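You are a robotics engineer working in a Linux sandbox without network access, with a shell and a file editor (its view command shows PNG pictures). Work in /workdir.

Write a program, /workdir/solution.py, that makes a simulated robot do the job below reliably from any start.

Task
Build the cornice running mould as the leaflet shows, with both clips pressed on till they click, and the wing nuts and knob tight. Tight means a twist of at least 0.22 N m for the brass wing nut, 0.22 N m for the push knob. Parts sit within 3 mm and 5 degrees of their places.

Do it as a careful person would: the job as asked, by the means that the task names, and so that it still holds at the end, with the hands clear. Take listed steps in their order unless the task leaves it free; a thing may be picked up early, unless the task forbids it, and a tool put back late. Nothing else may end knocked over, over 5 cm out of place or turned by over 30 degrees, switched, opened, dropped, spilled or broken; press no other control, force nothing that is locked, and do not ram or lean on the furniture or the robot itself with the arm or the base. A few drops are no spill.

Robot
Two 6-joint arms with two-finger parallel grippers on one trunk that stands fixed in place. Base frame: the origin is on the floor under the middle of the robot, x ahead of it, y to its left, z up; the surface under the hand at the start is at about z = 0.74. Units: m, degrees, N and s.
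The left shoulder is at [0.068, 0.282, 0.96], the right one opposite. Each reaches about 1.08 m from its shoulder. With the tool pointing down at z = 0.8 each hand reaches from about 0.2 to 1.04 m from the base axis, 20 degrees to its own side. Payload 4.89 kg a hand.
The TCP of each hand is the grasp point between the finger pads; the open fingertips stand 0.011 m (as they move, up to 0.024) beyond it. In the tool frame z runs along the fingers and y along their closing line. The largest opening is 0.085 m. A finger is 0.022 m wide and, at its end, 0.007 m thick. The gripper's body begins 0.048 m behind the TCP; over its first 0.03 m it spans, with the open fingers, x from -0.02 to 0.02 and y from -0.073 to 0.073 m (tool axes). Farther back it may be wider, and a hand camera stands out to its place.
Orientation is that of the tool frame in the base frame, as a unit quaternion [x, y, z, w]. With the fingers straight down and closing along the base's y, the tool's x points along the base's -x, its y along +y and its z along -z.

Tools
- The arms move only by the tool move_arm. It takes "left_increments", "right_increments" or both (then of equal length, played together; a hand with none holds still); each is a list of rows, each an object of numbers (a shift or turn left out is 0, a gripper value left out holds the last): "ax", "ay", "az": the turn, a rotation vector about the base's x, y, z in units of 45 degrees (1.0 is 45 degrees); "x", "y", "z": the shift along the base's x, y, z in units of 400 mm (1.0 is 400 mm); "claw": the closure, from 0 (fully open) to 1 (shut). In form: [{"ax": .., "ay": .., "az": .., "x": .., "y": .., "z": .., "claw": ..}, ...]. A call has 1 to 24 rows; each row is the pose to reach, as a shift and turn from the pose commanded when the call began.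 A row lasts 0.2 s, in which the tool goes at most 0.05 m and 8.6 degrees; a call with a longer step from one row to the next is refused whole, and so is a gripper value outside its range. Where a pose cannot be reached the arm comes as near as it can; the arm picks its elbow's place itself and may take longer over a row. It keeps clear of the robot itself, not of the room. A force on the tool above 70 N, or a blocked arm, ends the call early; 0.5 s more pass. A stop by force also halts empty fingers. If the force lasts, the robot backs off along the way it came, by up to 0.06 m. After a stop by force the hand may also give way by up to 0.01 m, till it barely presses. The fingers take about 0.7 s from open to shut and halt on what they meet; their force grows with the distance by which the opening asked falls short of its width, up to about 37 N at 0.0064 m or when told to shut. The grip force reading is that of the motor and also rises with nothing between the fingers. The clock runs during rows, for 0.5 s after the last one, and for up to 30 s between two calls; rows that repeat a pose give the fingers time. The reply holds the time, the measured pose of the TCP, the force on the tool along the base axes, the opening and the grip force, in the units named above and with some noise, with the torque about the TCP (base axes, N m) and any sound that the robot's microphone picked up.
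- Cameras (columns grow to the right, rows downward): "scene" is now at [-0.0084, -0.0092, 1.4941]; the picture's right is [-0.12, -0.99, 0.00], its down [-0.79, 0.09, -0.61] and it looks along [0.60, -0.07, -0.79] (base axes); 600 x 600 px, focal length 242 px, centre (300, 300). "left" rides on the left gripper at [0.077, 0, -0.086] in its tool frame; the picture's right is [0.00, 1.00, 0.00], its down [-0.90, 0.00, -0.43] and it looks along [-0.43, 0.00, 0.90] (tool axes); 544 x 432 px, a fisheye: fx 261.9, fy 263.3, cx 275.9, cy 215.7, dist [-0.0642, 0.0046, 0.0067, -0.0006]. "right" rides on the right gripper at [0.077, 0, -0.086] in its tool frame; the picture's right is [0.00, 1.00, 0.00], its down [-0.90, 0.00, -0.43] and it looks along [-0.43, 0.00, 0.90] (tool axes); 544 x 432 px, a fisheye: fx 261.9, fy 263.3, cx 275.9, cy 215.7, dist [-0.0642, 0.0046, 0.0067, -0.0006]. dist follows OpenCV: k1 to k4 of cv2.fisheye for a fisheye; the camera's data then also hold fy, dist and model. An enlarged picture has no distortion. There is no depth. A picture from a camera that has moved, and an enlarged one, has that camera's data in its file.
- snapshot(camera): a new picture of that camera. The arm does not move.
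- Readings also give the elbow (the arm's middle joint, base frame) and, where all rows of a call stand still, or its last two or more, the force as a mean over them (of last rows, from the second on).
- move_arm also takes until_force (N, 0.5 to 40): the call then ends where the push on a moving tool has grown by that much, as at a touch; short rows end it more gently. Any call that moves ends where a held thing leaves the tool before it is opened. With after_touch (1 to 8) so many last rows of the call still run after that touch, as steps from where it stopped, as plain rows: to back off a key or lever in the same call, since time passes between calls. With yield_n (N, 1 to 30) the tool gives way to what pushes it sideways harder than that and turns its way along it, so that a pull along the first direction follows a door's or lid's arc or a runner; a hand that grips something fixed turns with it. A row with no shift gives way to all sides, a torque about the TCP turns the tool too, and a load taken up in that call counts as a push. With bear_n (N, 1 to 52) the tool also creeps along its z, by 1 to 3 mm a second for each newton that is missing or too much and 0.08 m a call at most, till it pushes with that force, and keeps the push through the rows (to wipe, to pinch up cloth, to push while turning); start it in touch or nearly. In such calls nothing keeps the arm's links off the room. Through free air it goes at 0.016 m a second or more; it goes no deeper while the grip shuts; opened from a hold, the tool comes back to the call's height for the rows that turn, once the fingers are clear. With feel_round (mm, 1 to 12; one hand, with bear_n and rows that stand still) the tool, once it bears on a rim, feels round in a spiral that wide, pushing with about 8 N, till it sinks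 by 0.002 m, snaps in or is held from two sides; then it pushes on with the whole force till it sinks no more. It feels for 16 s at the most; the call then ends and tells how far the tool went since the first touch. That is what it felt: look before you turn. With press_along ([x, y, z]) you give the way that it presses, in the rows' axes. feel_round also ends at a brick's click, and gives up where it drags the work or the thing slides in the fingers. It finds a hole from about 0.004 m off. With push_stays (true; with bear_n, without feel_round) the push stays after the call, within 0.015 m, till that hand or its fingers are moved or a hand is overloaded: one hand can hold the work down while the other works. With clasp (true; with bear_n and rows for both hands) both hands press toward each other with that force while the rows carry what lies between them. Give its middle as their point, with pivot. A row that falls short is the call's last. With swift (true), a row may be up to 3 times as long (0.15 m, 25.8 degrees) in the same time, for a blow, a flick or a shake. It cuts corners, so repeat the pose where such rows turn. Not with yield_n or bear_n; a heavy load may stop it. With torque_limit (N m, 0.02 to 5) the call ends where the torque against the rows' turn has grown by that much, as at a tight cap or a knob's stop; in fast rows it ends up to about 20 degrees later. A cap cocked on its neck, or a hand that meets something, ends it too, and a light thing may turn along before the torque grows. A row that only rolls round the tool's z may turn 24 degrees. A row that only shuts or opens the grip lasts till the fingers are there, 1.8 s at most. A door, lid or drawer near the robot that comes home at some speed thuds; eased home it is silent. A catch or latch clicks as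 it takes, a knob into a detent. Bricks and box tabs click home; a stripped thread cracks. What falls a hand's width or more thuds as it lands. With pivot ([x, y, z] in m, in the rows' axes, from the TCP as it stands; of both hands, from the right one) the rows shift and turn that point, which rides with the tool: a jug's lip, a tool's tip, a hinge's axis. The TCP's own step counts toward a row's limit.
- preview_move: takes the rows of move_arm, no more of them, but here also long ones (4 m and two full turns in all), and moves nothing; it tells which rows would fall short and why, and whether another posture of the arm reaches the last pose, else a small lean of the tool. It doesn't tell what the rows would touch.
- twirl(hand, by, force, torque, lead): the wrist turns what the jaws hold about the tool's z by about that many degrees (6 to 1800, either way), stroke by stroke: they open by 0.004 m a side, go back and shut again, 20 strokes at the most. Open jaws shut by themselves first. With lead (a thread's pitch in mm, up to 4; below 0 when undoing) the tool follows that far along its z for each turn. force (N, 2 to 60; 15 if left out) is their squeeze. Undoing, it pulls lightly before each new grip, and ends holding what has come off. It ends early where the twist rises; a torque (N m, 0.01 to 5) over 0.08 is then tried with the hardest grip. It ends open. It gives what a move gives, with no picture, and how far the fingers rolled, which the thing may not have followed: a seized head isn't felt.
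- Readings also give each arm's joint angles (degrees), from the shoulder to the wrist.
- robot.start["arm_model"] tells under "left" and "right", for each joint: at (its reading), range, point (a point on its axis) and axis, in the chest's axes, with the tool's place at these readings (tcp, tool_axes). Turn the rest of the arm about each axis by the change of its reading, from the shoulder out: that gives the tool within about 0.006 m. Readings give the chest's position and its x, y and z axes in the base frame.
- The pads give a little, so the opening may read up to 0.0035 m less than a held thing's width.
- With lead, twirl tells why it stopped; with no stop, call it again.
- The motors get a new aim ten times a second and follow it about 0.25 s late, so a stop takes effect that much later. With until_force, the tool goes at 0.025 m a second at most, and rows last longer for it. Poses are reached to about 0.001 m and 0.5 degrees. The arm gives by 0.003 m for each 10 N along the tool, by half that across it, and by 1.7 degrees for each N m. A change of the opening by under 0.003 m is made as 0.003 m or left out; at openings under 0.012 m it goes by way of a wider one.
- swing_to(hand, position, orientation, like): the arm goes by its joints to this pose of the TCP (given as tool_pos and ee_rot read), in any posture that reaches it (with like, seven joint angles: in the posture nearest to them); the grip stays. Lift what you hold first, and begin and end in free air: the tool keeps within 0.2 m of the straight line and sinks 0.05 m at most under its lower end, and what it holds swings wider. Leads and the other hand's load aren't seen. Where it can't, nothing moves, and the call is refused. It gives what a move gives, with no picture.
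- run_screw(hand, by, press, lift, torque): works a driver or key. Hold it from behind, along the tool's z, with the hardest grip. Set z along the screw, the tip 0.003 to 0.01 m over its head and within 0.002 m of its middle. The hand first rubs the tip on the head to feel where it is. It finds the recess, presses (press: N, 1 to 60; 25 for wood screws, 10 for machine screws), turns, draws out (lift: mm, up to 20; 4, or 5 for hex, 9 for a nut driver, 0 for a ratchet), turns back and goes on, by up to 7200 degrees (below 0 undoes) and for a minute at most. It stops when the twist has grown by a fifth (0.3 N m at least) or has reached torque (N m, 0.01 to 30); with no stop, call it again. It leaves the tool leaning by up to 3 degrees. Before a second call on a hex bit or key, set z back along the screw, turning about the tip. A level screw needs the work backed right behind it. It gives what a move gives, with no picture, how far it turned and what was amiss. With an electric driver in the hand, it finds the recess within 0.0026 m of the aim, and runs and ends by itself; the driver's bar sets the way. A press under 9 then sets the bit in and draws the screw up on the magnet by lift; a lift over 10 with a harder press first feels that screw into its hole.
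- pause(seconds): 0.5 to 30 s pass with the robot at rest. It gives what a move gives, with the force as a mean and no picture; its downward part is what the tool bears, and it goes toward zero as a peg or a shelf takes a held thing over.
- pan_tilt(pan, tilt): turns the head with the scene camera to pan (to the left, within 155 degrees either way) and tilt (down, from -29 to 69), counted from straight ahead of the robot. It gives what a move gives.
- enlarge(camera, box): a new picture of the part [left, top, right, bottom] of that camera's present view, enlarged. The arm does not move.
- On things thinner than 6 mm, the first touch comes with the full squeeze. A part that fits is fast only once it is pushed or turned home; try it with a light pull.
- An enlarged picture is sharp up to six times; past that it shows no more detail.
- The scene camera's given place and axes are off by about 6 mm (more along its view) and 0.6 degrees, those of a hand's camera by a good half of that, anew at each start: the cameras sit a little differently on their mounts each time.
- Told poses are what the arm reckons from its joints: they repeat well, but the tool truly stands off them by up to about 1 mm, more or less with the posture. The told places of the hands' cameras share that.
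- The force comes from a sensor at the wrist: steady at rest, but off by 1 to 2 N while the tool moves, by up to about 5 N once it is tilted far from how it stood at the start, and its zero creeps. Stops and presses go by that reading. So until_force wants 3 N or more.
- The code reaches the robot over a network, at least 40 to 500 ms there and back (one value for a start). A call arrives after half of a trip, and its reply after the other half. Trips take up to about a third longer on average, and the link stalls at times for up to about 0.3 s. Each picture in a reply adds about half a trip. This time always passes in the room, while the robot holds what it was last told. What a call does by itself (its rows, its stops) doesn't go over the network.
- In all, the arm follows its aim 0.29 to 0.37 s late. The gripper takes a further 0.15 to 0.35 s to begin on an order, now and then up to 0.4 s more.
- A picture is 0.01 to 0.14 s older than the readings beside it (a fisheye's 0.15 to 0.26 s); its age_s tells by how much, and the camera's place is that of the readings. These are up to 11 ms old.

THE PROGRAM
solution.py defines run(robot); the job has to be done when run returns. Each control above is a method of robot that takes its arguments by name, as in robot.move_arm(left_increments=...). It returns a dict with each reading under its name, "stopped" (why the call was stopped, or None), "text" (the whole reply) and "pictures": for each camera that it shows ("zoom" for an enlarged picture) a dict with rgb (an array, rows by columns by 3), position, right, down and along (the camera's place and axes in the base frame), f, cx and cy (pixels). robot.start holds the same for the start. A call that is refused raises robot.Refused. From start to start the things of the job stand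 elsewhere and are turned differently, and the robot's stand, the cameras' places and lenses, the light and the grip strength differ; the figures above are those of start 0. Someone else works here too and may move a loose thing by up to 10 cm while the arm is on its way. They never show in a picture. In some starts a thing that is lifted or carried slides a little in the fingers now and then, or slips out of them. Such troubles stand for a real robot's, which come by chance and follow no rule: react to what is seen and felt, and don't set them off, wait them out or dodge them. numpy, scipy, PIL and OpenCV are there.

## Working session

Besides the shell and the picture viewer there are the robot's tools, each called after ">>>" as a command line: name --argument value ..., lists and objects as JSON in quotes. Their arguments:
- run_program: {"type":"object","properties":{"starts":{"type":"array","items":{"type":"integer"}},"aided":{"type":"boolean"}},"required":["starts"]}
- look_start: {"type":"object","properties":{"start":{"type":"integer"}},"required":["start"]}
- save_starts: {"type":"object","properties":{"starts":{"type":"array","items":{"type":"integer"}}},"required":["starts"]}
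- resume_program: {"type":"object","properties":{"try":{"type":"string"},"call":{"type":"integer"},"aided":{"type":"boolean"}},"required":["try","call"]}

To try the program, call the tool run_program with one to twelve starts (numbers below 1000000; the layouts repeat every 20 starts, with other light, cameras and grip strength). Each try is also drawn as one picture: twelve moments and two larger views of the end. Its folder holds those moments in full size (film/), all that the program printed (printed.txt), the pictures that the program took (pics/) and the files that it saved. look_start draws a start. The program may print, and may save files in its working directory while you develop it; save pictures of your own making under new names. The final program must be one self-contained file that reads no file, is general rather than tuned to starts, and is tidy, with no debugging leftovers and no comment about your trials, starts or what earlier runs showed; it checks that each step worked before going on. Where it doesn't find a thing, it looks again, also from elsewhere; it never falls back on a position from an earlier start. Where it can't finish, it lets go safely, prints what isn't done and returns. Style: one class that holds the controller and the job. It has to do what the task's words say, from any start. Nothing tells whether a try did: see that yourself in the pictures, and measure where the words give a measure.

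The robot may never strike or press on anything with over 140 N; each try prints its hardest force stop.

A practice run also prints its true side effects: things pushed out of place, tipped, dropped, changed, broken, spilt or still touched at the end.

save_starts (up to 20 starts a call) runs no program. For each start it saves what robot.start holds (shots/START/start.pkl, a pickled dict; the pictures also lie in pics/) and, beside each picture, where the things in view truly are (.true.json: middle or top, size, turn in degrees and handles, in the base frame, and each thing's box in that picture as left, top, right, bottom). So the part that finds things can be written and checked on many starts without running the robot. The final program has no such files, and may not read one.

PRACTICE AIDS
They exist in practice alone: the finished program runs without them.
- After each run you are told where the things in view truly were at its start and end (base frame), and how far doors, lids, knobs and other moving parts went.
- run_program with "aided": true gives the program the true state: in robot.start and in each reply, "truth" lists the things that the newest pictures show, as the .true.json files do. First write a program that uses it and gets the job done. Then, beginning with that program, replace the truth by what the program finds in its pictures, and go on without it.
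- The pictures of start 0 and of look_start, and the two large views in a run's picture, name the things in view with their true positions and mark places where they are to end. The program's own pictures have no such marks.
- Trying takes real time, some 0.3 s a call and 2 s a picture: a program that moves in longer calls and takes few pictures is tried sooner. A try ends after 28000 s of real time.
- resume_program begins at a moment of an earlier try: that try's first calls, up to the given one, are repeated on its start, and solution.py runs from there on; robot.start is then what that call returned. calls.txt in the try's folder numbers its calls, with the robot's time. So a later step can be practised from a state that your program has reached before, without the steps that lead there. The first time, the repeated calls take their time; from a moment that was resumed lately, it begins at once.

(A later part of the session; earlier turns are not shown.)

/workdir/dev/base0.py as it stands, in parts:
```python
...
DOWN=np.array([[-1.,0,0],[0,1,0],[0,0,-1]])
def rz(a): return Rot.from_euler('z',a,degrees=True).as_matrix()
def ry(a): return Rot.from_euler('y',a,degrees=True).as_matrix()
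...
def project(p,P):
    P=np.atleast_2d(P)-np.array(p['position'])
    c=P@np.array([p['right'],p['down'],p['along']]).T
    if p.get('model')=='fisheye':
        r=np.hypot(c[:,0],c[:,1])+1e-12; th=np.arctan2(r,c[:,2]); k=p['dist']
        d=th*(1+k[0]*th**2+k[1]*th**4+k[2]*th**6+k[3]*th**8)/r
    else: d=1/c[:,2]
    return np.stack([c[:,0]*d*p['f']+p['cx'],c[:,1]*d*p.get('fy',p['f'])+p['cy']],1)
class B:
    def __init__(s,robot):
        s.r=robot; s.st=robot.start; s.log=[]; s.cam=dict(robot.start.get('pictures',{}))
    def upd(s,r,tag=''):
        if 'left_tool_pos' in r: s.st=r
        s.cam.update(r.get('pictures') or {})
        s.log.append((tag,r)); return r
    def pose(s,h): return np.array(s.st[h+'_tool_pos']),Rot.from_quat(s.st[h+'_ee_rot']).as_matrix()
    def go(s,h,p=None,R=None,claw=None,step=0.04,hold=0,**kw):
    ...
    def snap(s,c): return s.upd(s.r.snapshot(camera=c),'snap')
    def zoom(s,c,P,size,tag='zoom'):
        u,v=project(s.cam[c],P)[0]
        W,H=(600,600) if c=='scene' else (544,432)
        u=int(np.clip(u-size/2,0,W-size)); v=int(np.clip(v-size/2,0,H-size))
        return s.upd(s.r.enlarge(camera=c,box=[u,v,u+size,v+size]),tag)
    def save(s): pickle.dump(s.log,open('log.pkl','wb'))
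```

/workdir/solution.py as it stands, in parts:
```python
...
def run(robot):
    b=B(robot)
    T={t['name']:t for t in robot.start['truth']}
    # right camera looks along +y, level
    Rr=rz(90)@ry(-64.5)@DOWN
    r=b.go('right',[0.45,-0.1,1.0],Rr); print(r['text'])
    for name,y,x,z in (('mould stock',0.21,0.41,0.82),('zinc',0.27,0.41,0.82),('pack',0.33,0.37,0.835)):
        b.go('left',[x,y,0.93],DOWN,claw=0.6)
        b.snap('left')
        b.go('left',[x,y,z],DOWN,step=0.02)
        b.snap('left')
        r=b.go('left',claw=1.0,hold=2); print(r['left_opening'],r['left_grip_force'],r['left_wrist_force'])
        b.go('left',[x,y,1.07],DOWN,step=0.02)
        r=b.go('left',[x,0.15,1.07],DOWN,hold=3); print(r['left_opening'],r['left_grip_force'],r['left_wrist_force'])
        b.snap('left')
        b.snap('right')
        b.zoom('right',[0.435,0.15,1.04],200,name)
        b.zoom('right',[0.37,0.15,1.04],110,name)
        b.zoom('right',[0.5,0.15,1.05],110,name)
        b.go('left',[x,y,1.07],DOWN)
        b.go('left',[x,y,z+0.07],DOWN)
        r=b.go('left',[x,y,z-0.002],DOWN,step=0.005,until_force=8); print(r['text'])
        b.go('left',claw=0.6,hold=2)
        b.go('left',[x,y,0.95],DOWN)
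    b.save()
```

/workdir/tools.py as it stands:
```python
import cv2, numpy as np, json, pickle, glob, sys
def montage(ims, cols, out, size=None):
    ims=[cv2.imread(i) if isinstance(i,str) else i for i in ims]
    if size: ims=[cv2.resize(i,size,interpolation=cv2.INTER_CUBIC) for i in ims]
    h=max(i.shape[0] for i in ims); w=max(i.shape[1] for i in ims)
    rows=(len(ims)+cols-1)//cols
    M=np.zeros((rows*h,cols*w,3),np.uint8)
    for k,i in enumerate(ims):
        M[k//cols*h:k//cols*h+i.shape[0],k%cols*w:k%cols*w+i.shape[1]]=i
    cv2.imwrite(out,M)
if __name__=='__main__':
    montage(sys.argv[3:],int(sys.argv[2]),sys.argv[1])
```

View /workdir/tmp/a.png

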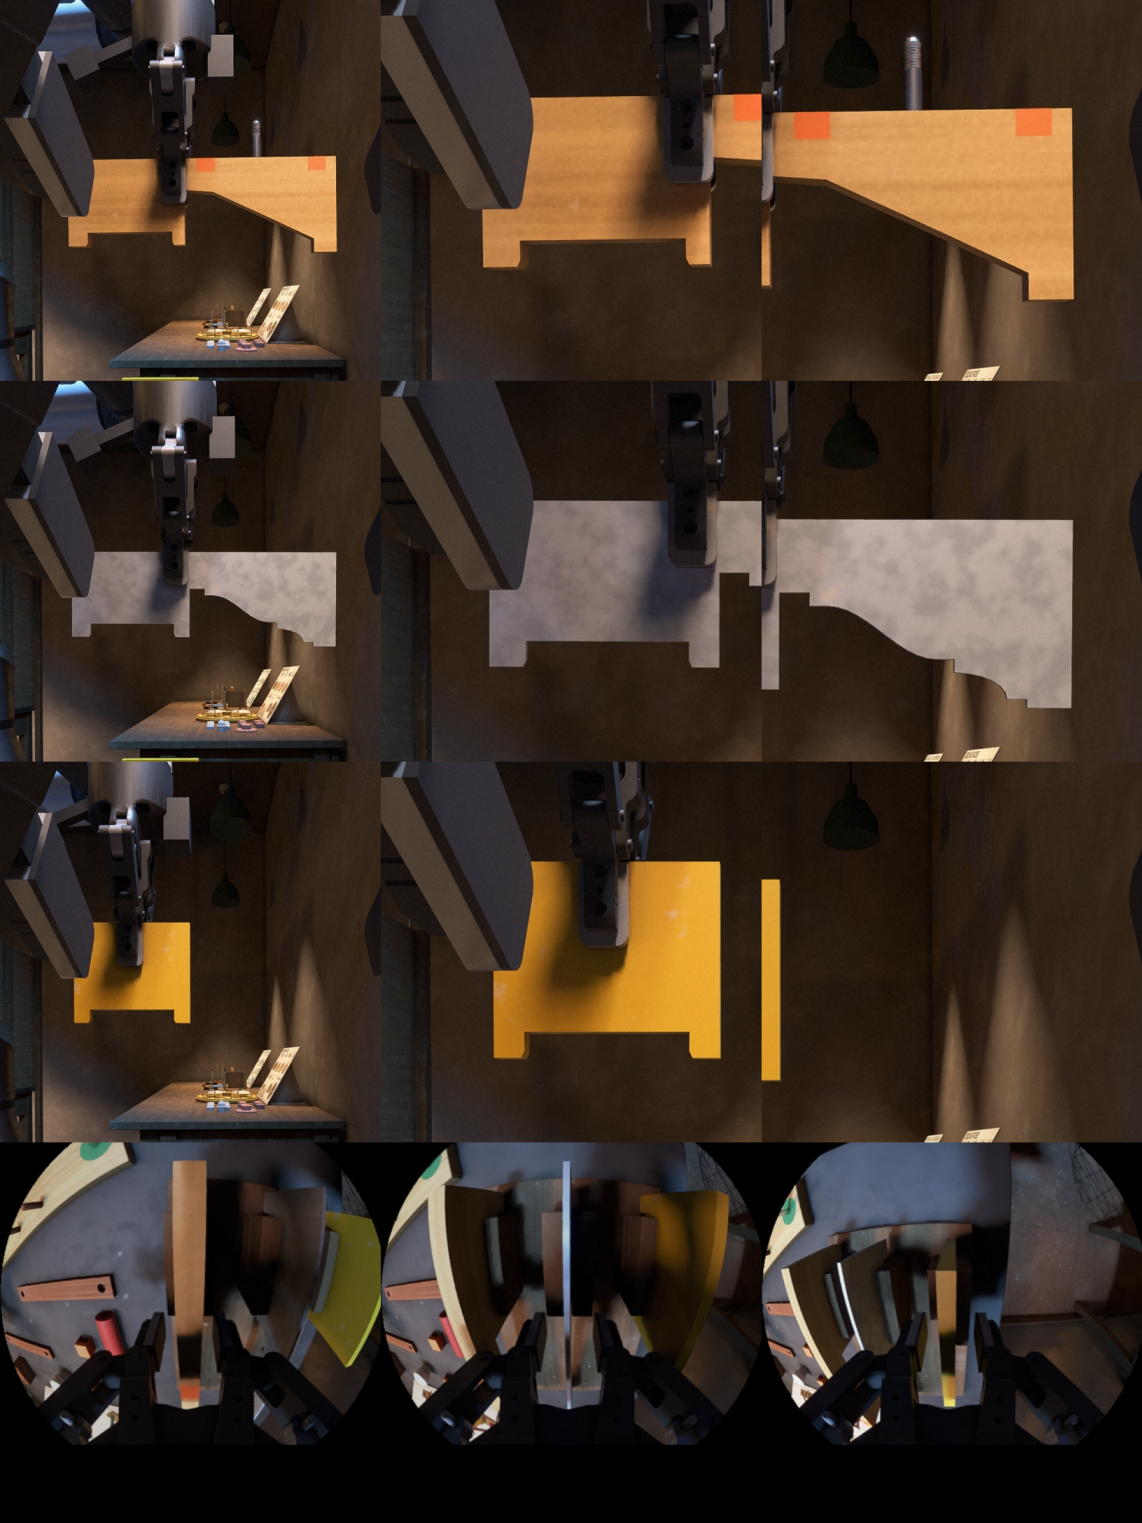

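```bash
cd /workdir; cat >> tools.py <<'EOF'
EOF
python3 - <<'EOF'
import sys; sys.path.insert(0,'dev')
from base0 import *
from tools import *
log=pickle.load(open('runs/004_start0/log.pkl','rb'))
out=[]
for name,y in (('mould stock',0.144),('zinc',0.149),('pack',0.146)):
    Z=[r['pictures']['zoom'] for t,r in log if t==name]
    xs=np.arange(0.30,0.57,0.0002); zs=np.arange(1.13,0.98,-0.0002)
    X,ZZ=np.meshgrid(xs,zs); P=np.stack([X,np.full_like(X,y),ZZ],-1).reshape(-1,3)
    M=None
    for z in Z:
        uv=project(z,P).reshape(*X.shape,2).astype('f')
        im=cv2.remap(z['rgb'],uv[...,0],uv[...,1],cv2.INTER_CUBIC)
        ok=(uv>2).all(-1)&(uv<541).all(-1)
        if M is None: M=im
        M[ok]=im[ok]
    g=M[...,0]
    m=(g>(100 if name!='zinc' else 90)).astype('u1')
    cs,_=cv2.findContours(m,cv2.RETR_EXTERNAL,cv2.CHAIN_APPROX_NONE)
    for c in sorted(cs,key=cv2.contourArea)[::-1][:2]:
        if cv2.contourArea(c)<20000: continue
        a=cv2.approxPolyDP(c,2.5,True)[:,0]
        print(name,[(round(xs[u]*1000,1),round(zs[v]*1000,1)) for u,v in a.tolist()].__repr__().replace('np.float64',''))
    if name=='mould stock':
        m=((M[...,0].astype(int)-M[...,1]>105)&(M[...,0]>200)).astype('u1')
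        n,l,st,c=cv2.connectedComponentsWithStats(m)
        for s in st[1:]:
            if s[4]>1000: print('mark',xs[s[0]],xs[s[0]+s[2]],zs[s[1]],zs[s[1]+s[3]])
    M=np.ascontiguousarray(M[...,::-1])
    for i in range(0,len(xs),50): M[::4,i]=(0,255,0); cv2.putText(M,str(round(xs[i]*100)),(i,12),0,0.4,(255,255,255))
    for i in range(0,len(zs),50): M[i,::4]=(0,255,0); cv2.putText(M,str(round(zs[i]*100)),(0,i),0,0.4,(255,255,255))
    out.append(M)
cv2.imwrite('tmp/a.png',out[0])
L=cv2.imread('tmp/leaf.png'); cv2.imwrite('tmp/b.png',cv2.resize(L[1070:1430,1660:2090],None,fx=2.5,fy=2.5,interpolation=cv2.INTER_CUBIC)*1.5)
EOF
```

```text
mould stock [((427.4), (1090.8)), ((427.2), (1089.0)), ((426.6), (1089.0)), ((426.6), (1083.8)), ((424.0), (1081.0)), ((422.8), (1080.8)), ((423.8), (1069.2)), ((422.8), (1064.6)), ((422.0), (1052.0)), ((425.0), (1053.2)), ((426.4), (1055.6)), ((427.0), (1062.8)), ((450.8), (1061.2)), ((540.6), (1019.6)), ((541.2), (1007.4)), ((561.2), (1008.0)), ((560.2), (1093.0)), ((491.4), (1092.2)), ((490.8), (1111.0)), ((492.2), (1111.2)), ((491.6), (1114.6)), ((492.4), (1116.4)), ((492.2), (1119.0)), ((491.2), (1119.8)), ((492.2), (1120.0)), ((492.6), (1122.0)), ((491.0), (1124.4)), ((488.6), (1124.8)), ((487.0), (1124.2)), ((487.8), (1123.6)), ((487.2), (1122.2)), ((488.0), (1120.6)), ((491.2), (1120.0)), ((488.6), (1119.4)), ((490.6), (1118.8)), ((488.6), (1118.2)), ((490.2), (1117.6)), ((487.4), (1116.0)), ((488.8), (1116.4)), ((488.6), (1115.4)), ((490.8), (1115.0)), ((488.6), (1114.6)), ((490.4), (1113.8)), ((488.8), (1113.0)), ((490.4), (1112.6)), ((488.4), (1111.8)), ((490.8), (1111.4)), ((488.6), (1110.8)), ((488.6), (1092.2))]
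mould stock [((397.6), (1090.0)), ((381.2), (1090.4)), ((343.8), (1089.6)), ((344.8), (1084.0)), ((345.0), (1075.2)), ((339.8), (1043.4)), ((338.8), (1040.8)), ((337.0), (1039.2)), ((321.8), (1039.2)), ((322.0), (1012.8)), ((337.4), (1012.8)), ((339.0), (1015.8)), ((339.0), (1024.8)), ((414.0), (1025.8)), ((414.4), (1016.8)), ((415.6), (1014.2)), ((425.2), (1014.0)), ((425.8), (1013.4)), ((425.6), (1038.2)), ((424.6), (1041.8)), ((418.0), (1036.6)), ((411.8), (1035.0)), ((409.6), (1033.4)), ((404.4), (1033.0)), ((401.8), (1033.6)), ((401.6), (1033.0)), ((396.4), (1032.8)), ((393.0), (1035.2)), ((392.2), (1042.4)), ((393.2), (1046.8)), ((395.6), (1051.8)), ((395.4), (1055.0)), ((397.0), (1056.6)), ((397.0), (1059.8)), ((399.4), (1063.8)), ((399.4), (1066.8)), ((400.6), (1070.2)), ((399.8), (1085.2))]
mark 0.5355999999999741 0.5511999999999724 1.092400000000004 1.0808000000000053
mark 0.43639999999998497 0.4523999999999832 1.0912000000000042 1.0792000000000055
zinc [((424.0), (1082.0)), ((424.0), (1058.6)), ((422.8), (1052.0)), ((424.8), (1052.2)), ((428.0), (1054.4)), ((426.6), (1043.8)), ((425.4), (1040.2)), ((421.4), (1037.0)), ((418.0), (1029.8)), ((416.4), (1028.8)), ((414.6), (1026.0)), ((415.2), (1025.6)), ((413.8), (1025.0)), ((414.2), (1024.4)), ((412.6), (1022.2)), ((412.6), (1020.0)), ((411.4), (1018.4)), ((412.4), (1017.2)), ((411.4), (1016.6)), ((415.4), (1016.0)), ((415.4), (1007.0)), ((416.8), (1004.4)), ((429.0), (1004.4)), ((429.4), (1048.0)), ((442.8), (1048.2)), ((443.2), (1042.0)), ((454.0), (1041.8)), ((460.0), (1040.2)), ((466.4), (1036.8)), ((482.4), (1025.0)), ((491.4), (1019.8)), ((496.2), (1018.2)), ((506.0), (1017.6)), ((505.0), (1017.2)), ((502.4), (989.0)), ((502.4), (980.2)), ((515.4), (980.4)), ((514.2), (986.4)), ((514.6), (988.2)), ((513.8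), (989.0)), ((513.6), (995.6)), ((513.0), (996.2)), ((513.6), (996.8)), ((512.6), (1003.4)), ((512.6), (1010.8)), ((508.2), (1011.8)), ((508.0), (1017.8)), ((508.8), (1017.6)), ((508.8), (1011.8)), ((521.2), (1010.0)), ((527.8), (1006.6)), ((525.4), (1007.6)), ((524.4), (1006.6)), ((525.0), (1002.8)), ((524.0), (997.0)), ((524.2), (988.6)), ((523.0), (985.6)), ((523.2), (980.2)), ((547.4), (980.2)), ((547.0), (980.8)), ((548.4), (985.4)), ((548.0), (987.8)), ((549.0), (989.0)), ((548.4), (991.4)), ((549.0), (992.6)), ((547.8), (994.0)), ((549.0), (994.6)), ((548.0), (995.2)), ((561.6), (995.6)), ((562.4), (1080.6)), ((428.0), (1081.2)), ((427.4), (1082.8))]
zinc [((343.8), (1081.2)), ((343.6), (1075.6)), ((338.0), (1043.2)), ((337.0), (1041.2)), ((335.2), (1040.0)), ((323.2), (1040.0)), ((323.0), (1005.2)), ((338.2), (1004.8)), ((339.8), (1007.6)), ((340.2), (1016.8)), ((393.0), (1016.6)), ((391.4), (1018.0)), ((392.2), (1018.2)), ((391.4), (1020.2)), ((392.2), (1020.2)), ((390.2), (1021.8)), ((390.6), (1023.2)), ((388.6), (1024.8)), ((389.4), (1025.2)), ((388.8), (1026.4)), ((390.0), (1027.2)), ((389.0), (1027.8)), ((389.2), (1030.4)), ((390.6), (1032.4)), ((390.0), (1034.2)), ((390.4), (1036.6)), ((392.0), (1039.0)), ((391.8), (1043.8)), ((393.0), (1044.0)), ((393.0), (1046.0)), ((395.6), (1050.2)), ((395.0), (1052.8)), ((396.0), (1053.4)), ((396.0), (1056.4)), ((397.6), (1058.4)), ((397.8), (1062.0)), ((399.8), (1065.2)), ((399.8), (1071.2)), ((399.2), (1071.4)), ((398.6), (1078.8)), ((399.2), (1080.8))]
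pack [((429.8), (1089.2)), ((390.2), (1089.4)), ((389.0), (1089.2)), ((388.2), (1087.6)), ((387.4), (1088.2)), ((387.2), (1082.8)), ((386.4), (1081.2)), ((383.4), (1079.0)), ((383.4), (1057.6)), ((382.2), (1051.2)), ((387.6), (1052.0)), ((386.0), (1042.4)), ((379.4), (1036.8)), ((375.8), (1035.8)), ((367.0), (1028.6)), ((363.0), (1028.6)), ((362.8), (1027.8)), ((362.2), (1028.4)), ((360.2), (1027.6)), ((359.6), (1028.4)), ((357.8), (1027.8)), ((357.8), (1028.8)), ((357.0), (1027.8)), ((354.8), (1028.8)), ((354.4), (1028.0)), ((353.4), (1029.2)), ((352.0), (1028.8)), ((350.8), (1031.6)), ((350.4), (1035.8)), ((351.4), (1039.6)), ((351.0), (1041.2)), ((352.8), (1044.6)), ((352.4), (1045.6)), ((353.6), (1047.2)), ((353.8), (1050.2)), ((357.6), (1059.4)), ((358.0), (1063.6)), ((358.6), (1064.0)), ((358.0), (1064.6)), ((358.8), (1066.2)), ((359.2), (1074.2)), ((358.6), (1074.8)), ((359.2), (1075.8)), ((357.6), (1085.8)), ((356.4), (1089.2)), ((343.4), (1089.4)), ((344.4), (1075.8)), ((338.8), (1042.6)), ((336.4), (1039.6)), ((326.0), (1039.2)), ((326.0), (1000.0)), ((338.6), (999.4)), ((340.4), (1002.6)), ((340.4), (1011.6)), ((415.4), (1011.4)), ((415.6), (1002.4)), ((417.2), (999.4)), ((429.8), (999.2))]
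pack [((532.2), (1048.4)), ((532.0), (1046.0)), ((531.4), (1046.0)), ((532.2), (1044.2)), ((530.4), (1043.2)), ((530.0), (1037.2)), ((529.4), (1036.8)), ((530.0), (1036.2)), ((528.6), (1032.6)), ((528.8), (1028.4)), ((527.8), (1027.0)), ((528.8), (1026.0)), ((528.4), (1025.2)), ((527.8), (1025.6)), ((527.6), (1021.4)), ((526.8), (1021.4)), ((528.0), (1019.6)), ((526.8), (1017.0)), ((527.4), (1016.2)), ((526.6), (1014.4)), ((527.2), (1011.0)), ((526.4), (1011.2)), ((527.2), (1010.6)), ((526.4), (1010.4)), ((527.0), (1007.2)), ((526.0), (1006.6)), ((526.8), (1004.8)), ((525.8), (1004.4)), ((526.4), (1001.2)), ((525.6), (1000.4)), ((526.2), (998.6)), ((525.2), (994.6)), ((525.8), (993.2)), ((525.4), (991.0)), ((526.2), (990.8)), ((525.6), (989.8)), ((526.4), (989.6)), ((526.6), (980.4)), ((541.6), (980.2)), ((541.8), (985.0)), ((540.4), (985.2)), ((541.0), (986.2)), ((539.8), (987.6)), ((540.8), (988.0)), ((541.4), (990.0)), ((540.2), (990.6)), ((540.4), (993.2)), ((542.0), (994.2)), ((540.2), (995.0)), ((541.2), (995.8)), ((540.4), (996.2)), ((541.0), (996.6)), ((540.2), (998.2)), ((541.4), (998.4)), ((540.6), (998.8)), ((541.8), (999.8)), ((541.0), (1000.0)), ((541.8), (1000.8)), ((541.0), (1003.2)), ((541.6), (1003.8)), ((540.2), (1005.0)), ((540.8), (1005.6)), ((541.4), (1005.0)), ((540.8), (1006.0)), ((541.6), (1006.6)), ((540.6), (1007.0)), ((542.0), (1007.8)), ((540.8), (1008.6)), ((540.4), (1008.0)), ((540.6), (1010.4)), ((541.4), (1011.0)), ((540.2), (1011.8)), ((541.0), (1016.4)), ((539.8), (1018.2)), ((540.2), (1019.2)), ((540.8), (1019.0)), ((539.8), (1020.8)), ((540.8), (1022.0)), ((539.8), (1022.8)), ((540.6), (1024.0)), ((540.4), (1028.6)), ((541.2), (1032.0)), ((540.4), (1033.2)), ((541.0), (1034.2)), ((539.8), (1036.4)), ((537.8), (1035.0)), ((538.4), (1036.2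)), ((537.2), (1036.2)), ((537.0), (1040.2)), ((536.0), (1040.6)), ((536.2), (1041.8)), ((535.2), (1042.4)), ((534.8), (1046.4)), ((534.0), (1046.2)), ((534.0), (1047.2))][ WARN:0@1.193] global loadsave.cpp:1063 imwrite_ Unsupported depth image for selected encoder is fallbacked to CV_8U.
```

View /workdir/tmp/a.png

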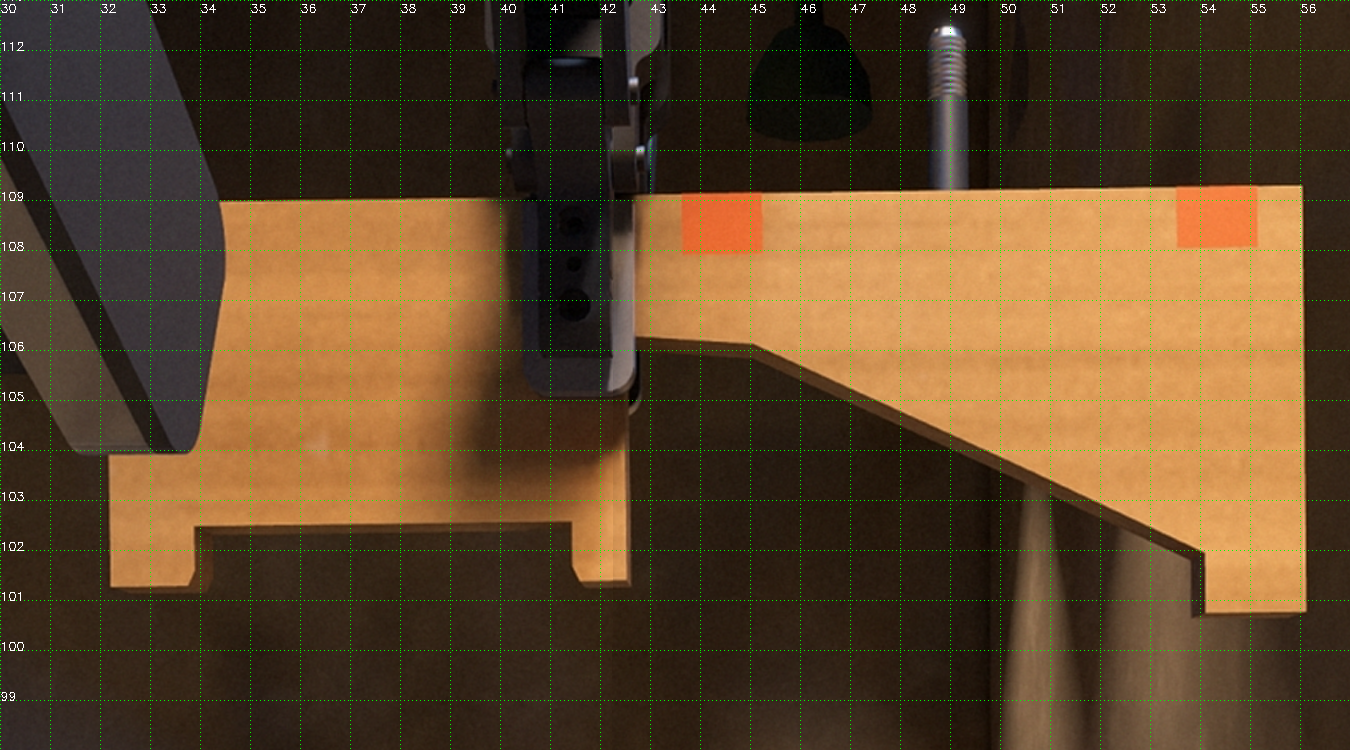

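View /workdir/tmp/b.png

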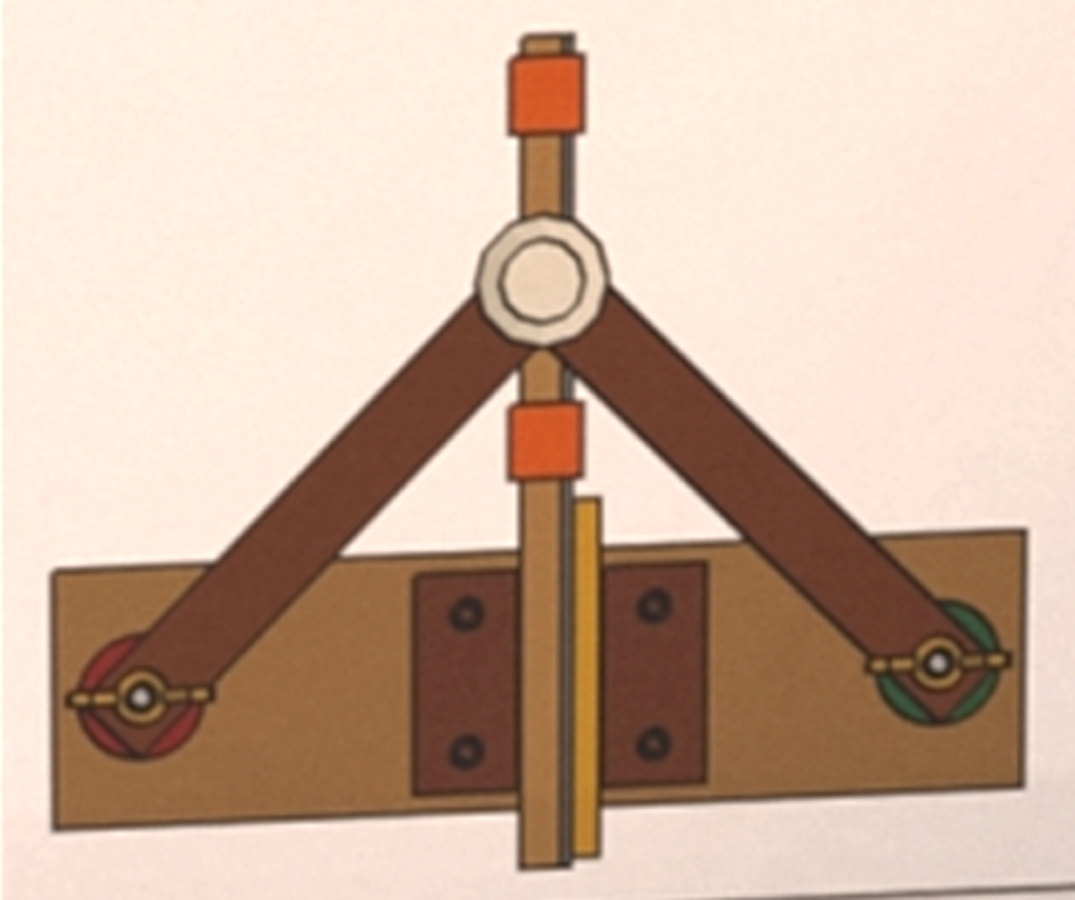

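```bash
cd /workdir
cat dev/base0.py - > solution.py <<'EOF'
def run(robot):
    b=B(robot)
    T=robot.start['truth']
    CAM=np.array([0.077,0,-0.086])
    def view(h,P,yaw,tilt,dist):
        R=rz(yaw)@ry(25.5-tilt)@DOWN
        al=R@[-0.43,0,0.903]
        p=np.array(P)-al*dist-R@CAM
        b.go(h,p,R,hold=1); b.snap(h)
    b.go('left',[0.5,0.45,1.1])
    for i,size in ((2,150),(12,100),(14,110),(10,80),(8,80)):
        t=T[i]; P=t['centre'][:2]+[t['foot_top_z'][1]]
        b.go('right',[b.pose('right')[0][0],b.pose('right')[0][1],0.93])
        b.go('right',[P[0],P[1],0.93])
        view('right',P,0,0,0.17); b.zoom('right',P,size,'top '+t['name'])
        view('right',t['centre'],0,45,0.19 if i!=8 else 0.22); b.zoom('right',t['centre'],size+20*(i==8),'side '+t['name'])
    b.go('right',[0.45,-0.25,0.95])
    t=T[7]; P=t['centre'][:2]+[t['foot_top_z'][1]]
    view('right',P,0,0,0.2); b.zoom('right',P,260,'top brace'); b.zoom('right',np.array(P)+[0,0.08,0],70,'top brace')
    c=np.array([0.294,0.014,0.76]); ex=rz(108)@[1,0,0]
    b.go('right',[0.45,-0.1,0.97])
    for yaw,tilt,d in ((18,0,0.27),(108,25.5,0.28),(198,25.5,0.28),(198,55,0.33),(108,25.5,0.4),(18,25.5,0.28),(-72,25.5,0.28)):
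        view('right',c,yaw,tilt,d); print(b.st['right_joint angles'],b.st['right_tool_pos'])
        b.zoom('right',c,110,'sl'); b.zoom('right',c+ex*0.115+[0,0,0.03],130,'sl'); b.zoom('right',c-ex*0.115+[0,0,0.03],130,'sl')
    b.save()
EOF
```

```text
(no output)
```

>>> run_program --starts '[0]' --aided true

```text
start 0: the program ran to its end; ended at 95 s after 82 calls; force stops 0; side effects: none; picture: runs/005_start0/film.png
truly, at the start (base frame, m): mould slipper middle [0.294, 0.014, 0.8], turned 108.0 degrees; cheek block middle [0.273, -0.335, 0.76], turned 43.0 degrees; cheek block middle [0.621, -0.211, 0.76], turned -87.0 degrees; mould stock middle [0.435, 0.21, 0.811], turned -90.0 degrees; zinc cornice profile middle [0.435, 0.27, 0.794], turned -90.0 degrees; packing piece middle [0.37, 0.33, 0.805], turned -90.0 degrees; red pillar middle [0.469, 0.115, 0.751], turned -89.0 degrees; brace middle [0.528, -0.132, 0.745], turned -91.0 degrees; green pillar middle [0.411, -0.312, 0.777], turned 41.0 degrees; brace middle [0.408, 0.037, 0.745], turned -87.0 degrees; saddle clip middle [0.594, 0.039, 0.751], turned -83.0 degrees; saddle clip middle [0.49, 0.066, 0.751], turned -89.0 degrees; brass wing nut middle [0.52, -0.294, 0.75], turned -23.0 degrees; brass wing nut middle [0.497, -0.378, 0.75], turned -128.0 degrees; push knob middle [0.587, -0.036, 0.763], turned 154.0 degrees; running mould leaflet middle [0.764, 0.042, 0.873], turned -87.0 degrees
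truly, at the end (base frame, m): mould slipper middle [0.294, 0.014, 0.8], turned 108.0 degrees; cheek block middle [0.273, -0.335, 0.76], turned 43.0 degrees; cheek block middle [0.621, -0.211, 0.76], turned -87.0 degrees; mould stock middle [0.435, 0.21, 0.811], turned -90.0 degrees; zinc cornice profile middle [0.435, 0.27, 0.794], turned -90.0 degrees; packing piece middle [0.37, 0.33, 0.805], turned -90.0 degrees; red pillar middle [0.469, 0.115, 0.751], turned -89.0 degrees; brace middle [0.528, -0.132, 0.745], turned -91.0 degrees; green pillar middle [0.411, -0.312, 0.777], turned 41.0 degrees; brace middle [0.408, 0.037, 0.745], turned -87.0 degrees; saddle clip middle [0.594, 0.039, 0.751], turned -83.0 degrees; saddle clip middle [0.49, 0.066, 0.751], turned -89.0 degrees; brass wing nut middle [0.52, -0.294, 0.75], turned -23.0 degrees; brass wing nut middle [0.497, -0.378, 0.75], turned -128.0 degrees; push knob middle [0.587, -0.036, 0.763], turned 154.0 degrees
[39.7, 20.0, 0.0, 97.5, 93.5, 80.7, 19.8] [0.3246, 0.0244, 0.9194]
[41.0, 2.3, 0.0, 121.1, 123.5, 90.0, -67.0] [0.3079, -0.0271, 0.9268]
[43.6, 10.4, 0.0, 111.8, 122.0, 89.9, -154.2] [0.3351, 0.0274, 0.927]
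[35.5, 36.3, 0.0, 73.4, 81.6, 81.7, -164.8] [0.4468, 0.0634, 0.9121]
[34.4, -9.0, 0.0, 114.1, 105.0, 90.0, -73.4] [0.3239, -0.0766, 1.0355]
[48.7, 2.2, 0.0, 121.1, 123.2, 90.2, 30.6] [0.2523, 0.0011, 0.9272]
[50.2, 10.2, 0.0, 112.2, 122.4, 90.0, 122.3] [0.2809, 0.0549, 0.9264]
```

```bash
cd /workdir; python3 - <<'EOF'
import sys; sys.path.insert(0,'dev')
from base0 import *
from tools import *
log=pickle.load(open('runs/005_start0/log.pkl','rb'))
Z=[(t,r['pictures']['zoom']) for t,r in log if t[:3] in('top','sid')]
ims=[]
for t,z in Z:
    im=np.ascontiguousarray(z['rgb'][::-1,::-1,::-1]); cv2.putText(im,f"f={z['f']}",(5,20),0,0.6,(255,255,255)); ims.append(im)
montage([i[72:472,72:472] if k not in (10,9) else cv2.resize(i,(400,400)) for k,i in enumerate(ims)],4,'tmp/a.png')
print([(t,z['f']) for t,z in Z])
Z=[r['pictures']['zoom'] for t,r in log if t=='sl']
S=[r['pictures']['right'] for t,r in log if t=='snap'][-7:]
montage([z['rgb'][::-1,::-1,::-1] for z in [S[0],Z[0],Z[1],S[3],Z[9],Z[10]]],3,'tmp/b.png')
EOF
```

```text
[('top cheek block', 886.6), ('side cheek block', 884.3), ('top brass wing nut', 1383.0), ('side brass wing nut', 1383.0), ('top push knob', 1248.3), ('side push knob', 1246.8), ('top saddle clip', 1745.8), ('side saddle clip', 1745.8), ('top green pillar', 1745.8), ('side green pillar', 1383.0), ('top brace', 434.5), ('top brace', 1671.9)]
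```

View /workdir/tmp/a.png

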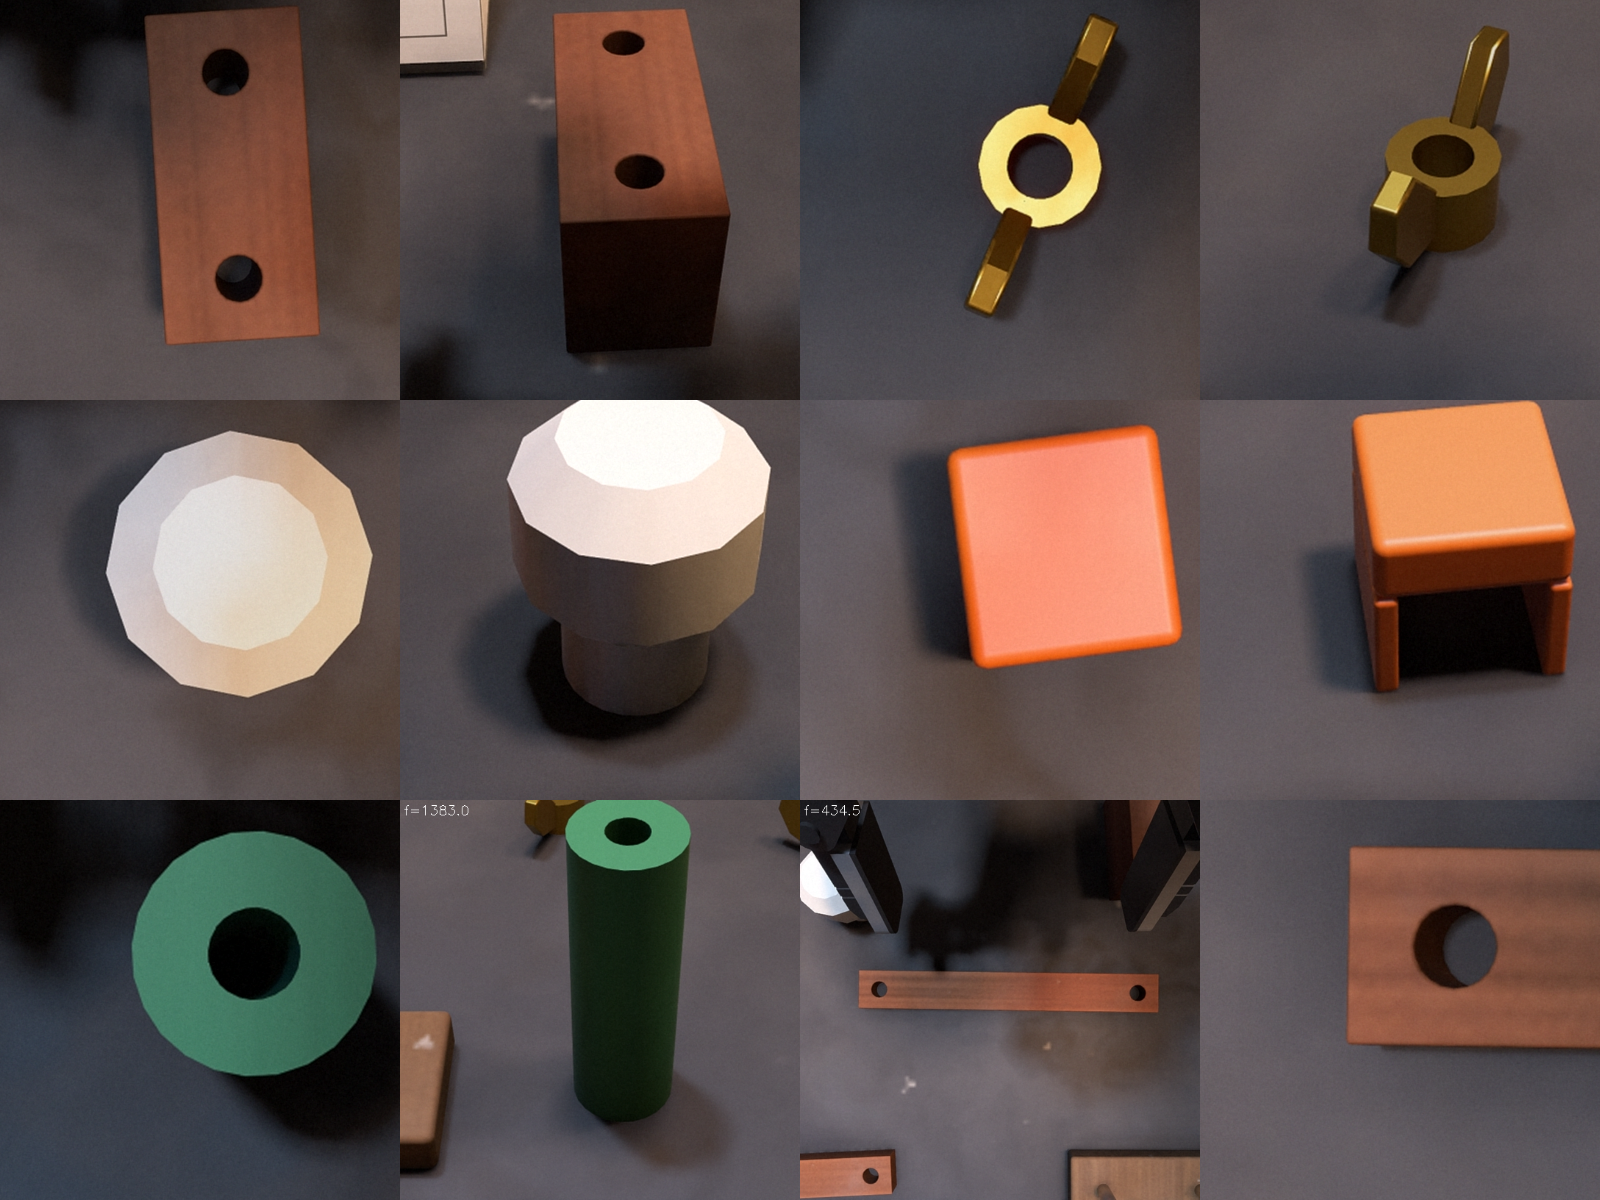

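View /workdir/tmp/b.png

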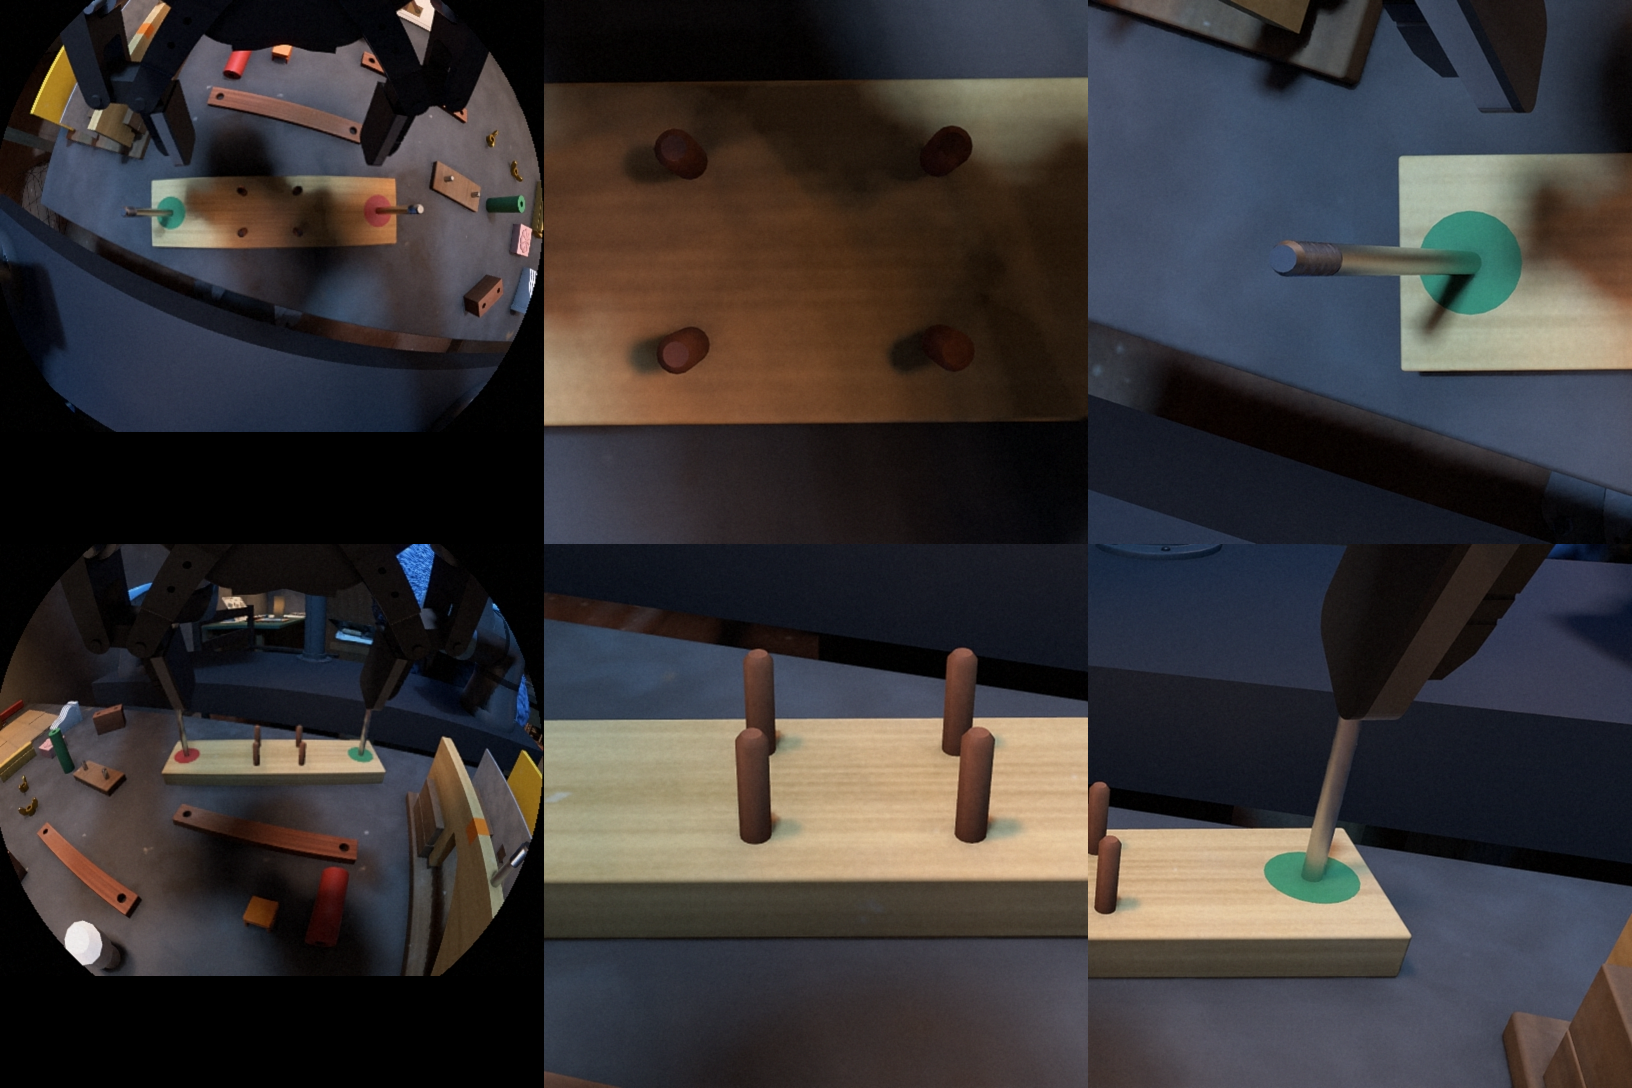

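```bash
cd /workdir
cat dev/base0.py - > solution.py <<'EOF'
def run(robot):
    b=B(robot)
    def mv(rows,**kw): return b.upd(robot.move_arm(left_increments=rows,**kw),'mv')
    Rr=rz(90)@ry(-64.5)@DOWN
    b.go('right',[0.45,-0.12,1.06],Rr)
    b.go('left',[0.45,0.15,1.0],DOWN,hold=2)
    b.snap('right'); b.zoom('right',[0.43,0.15,1.08],200,'grip')
    b.go('left',[0.45,0.15,1.0],rz(-90)@DOWN,hold=2)
    for c in (0,0.25,0.5,0.75,1.0):
        r=mv([{'claw':c}]); print('claw',c,r['left_opening'],r['clock'])
        b.snap('right'); b.zoom('right',[0.45,0.15,1.04],140,'grip')
    b.go('right',[0.45,-0.5,1.05],DOWN)
    b.go('left',[0.32,-0.21,0.95],DOWN)
    for c in (0,0.25,0.5,0.75,1.0):
        b.go('left',[0.32,-0.21,0.775],DOWN,claw=c,hold=4)
        r=b.go('left',[0.32,-0.21,0.745],DOWN,step=0.0013,until_force=4)
        r2=robot.pause(seconds=0.5)
        print('touch',c,r['left_opening'],r['left_tool_pos'],r['left_wrist_force'],r2['left_tool_pos'],r2['left_wrist_force'])
    b.go('left',[0.32,-0.21,0.95],DOWN)
    b.go('left',[0.4,0.0,0.95],DOWN,hold=2)
    p0,R0=b.pose('left'); c=p0.copy()
    for d in [(.3,0,0)]*4+[(-.3,0,0)]*4+[(0,.3,0)]*4+[(0,-.3,0)]*4+[(0,0,-10)]*3+[(0,0,10)]*3+[(0,0,0)]*2+[(30,0,0),(-30,0,0),(0,30,0),(0,-30,0)]:
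        d=np.array(d)/1000; c+=d
        r=mv([dict(zip('xyz',map(float,d/0.4)))])
        p,R=b.pose('left')
        print(d*1000,np.round((p-c)*1000,1),np.round(Rot.from_matrix(R@R0.T).as_rotvec(degrees=True),2),r['clock'],r['left_wrist_force'])
    print(robot.preview_move(left_increments=[{'x':-0.4,'y':0.8,'z':-0.4}]))
    b.save()
EOF
```

```text
(no output)
```

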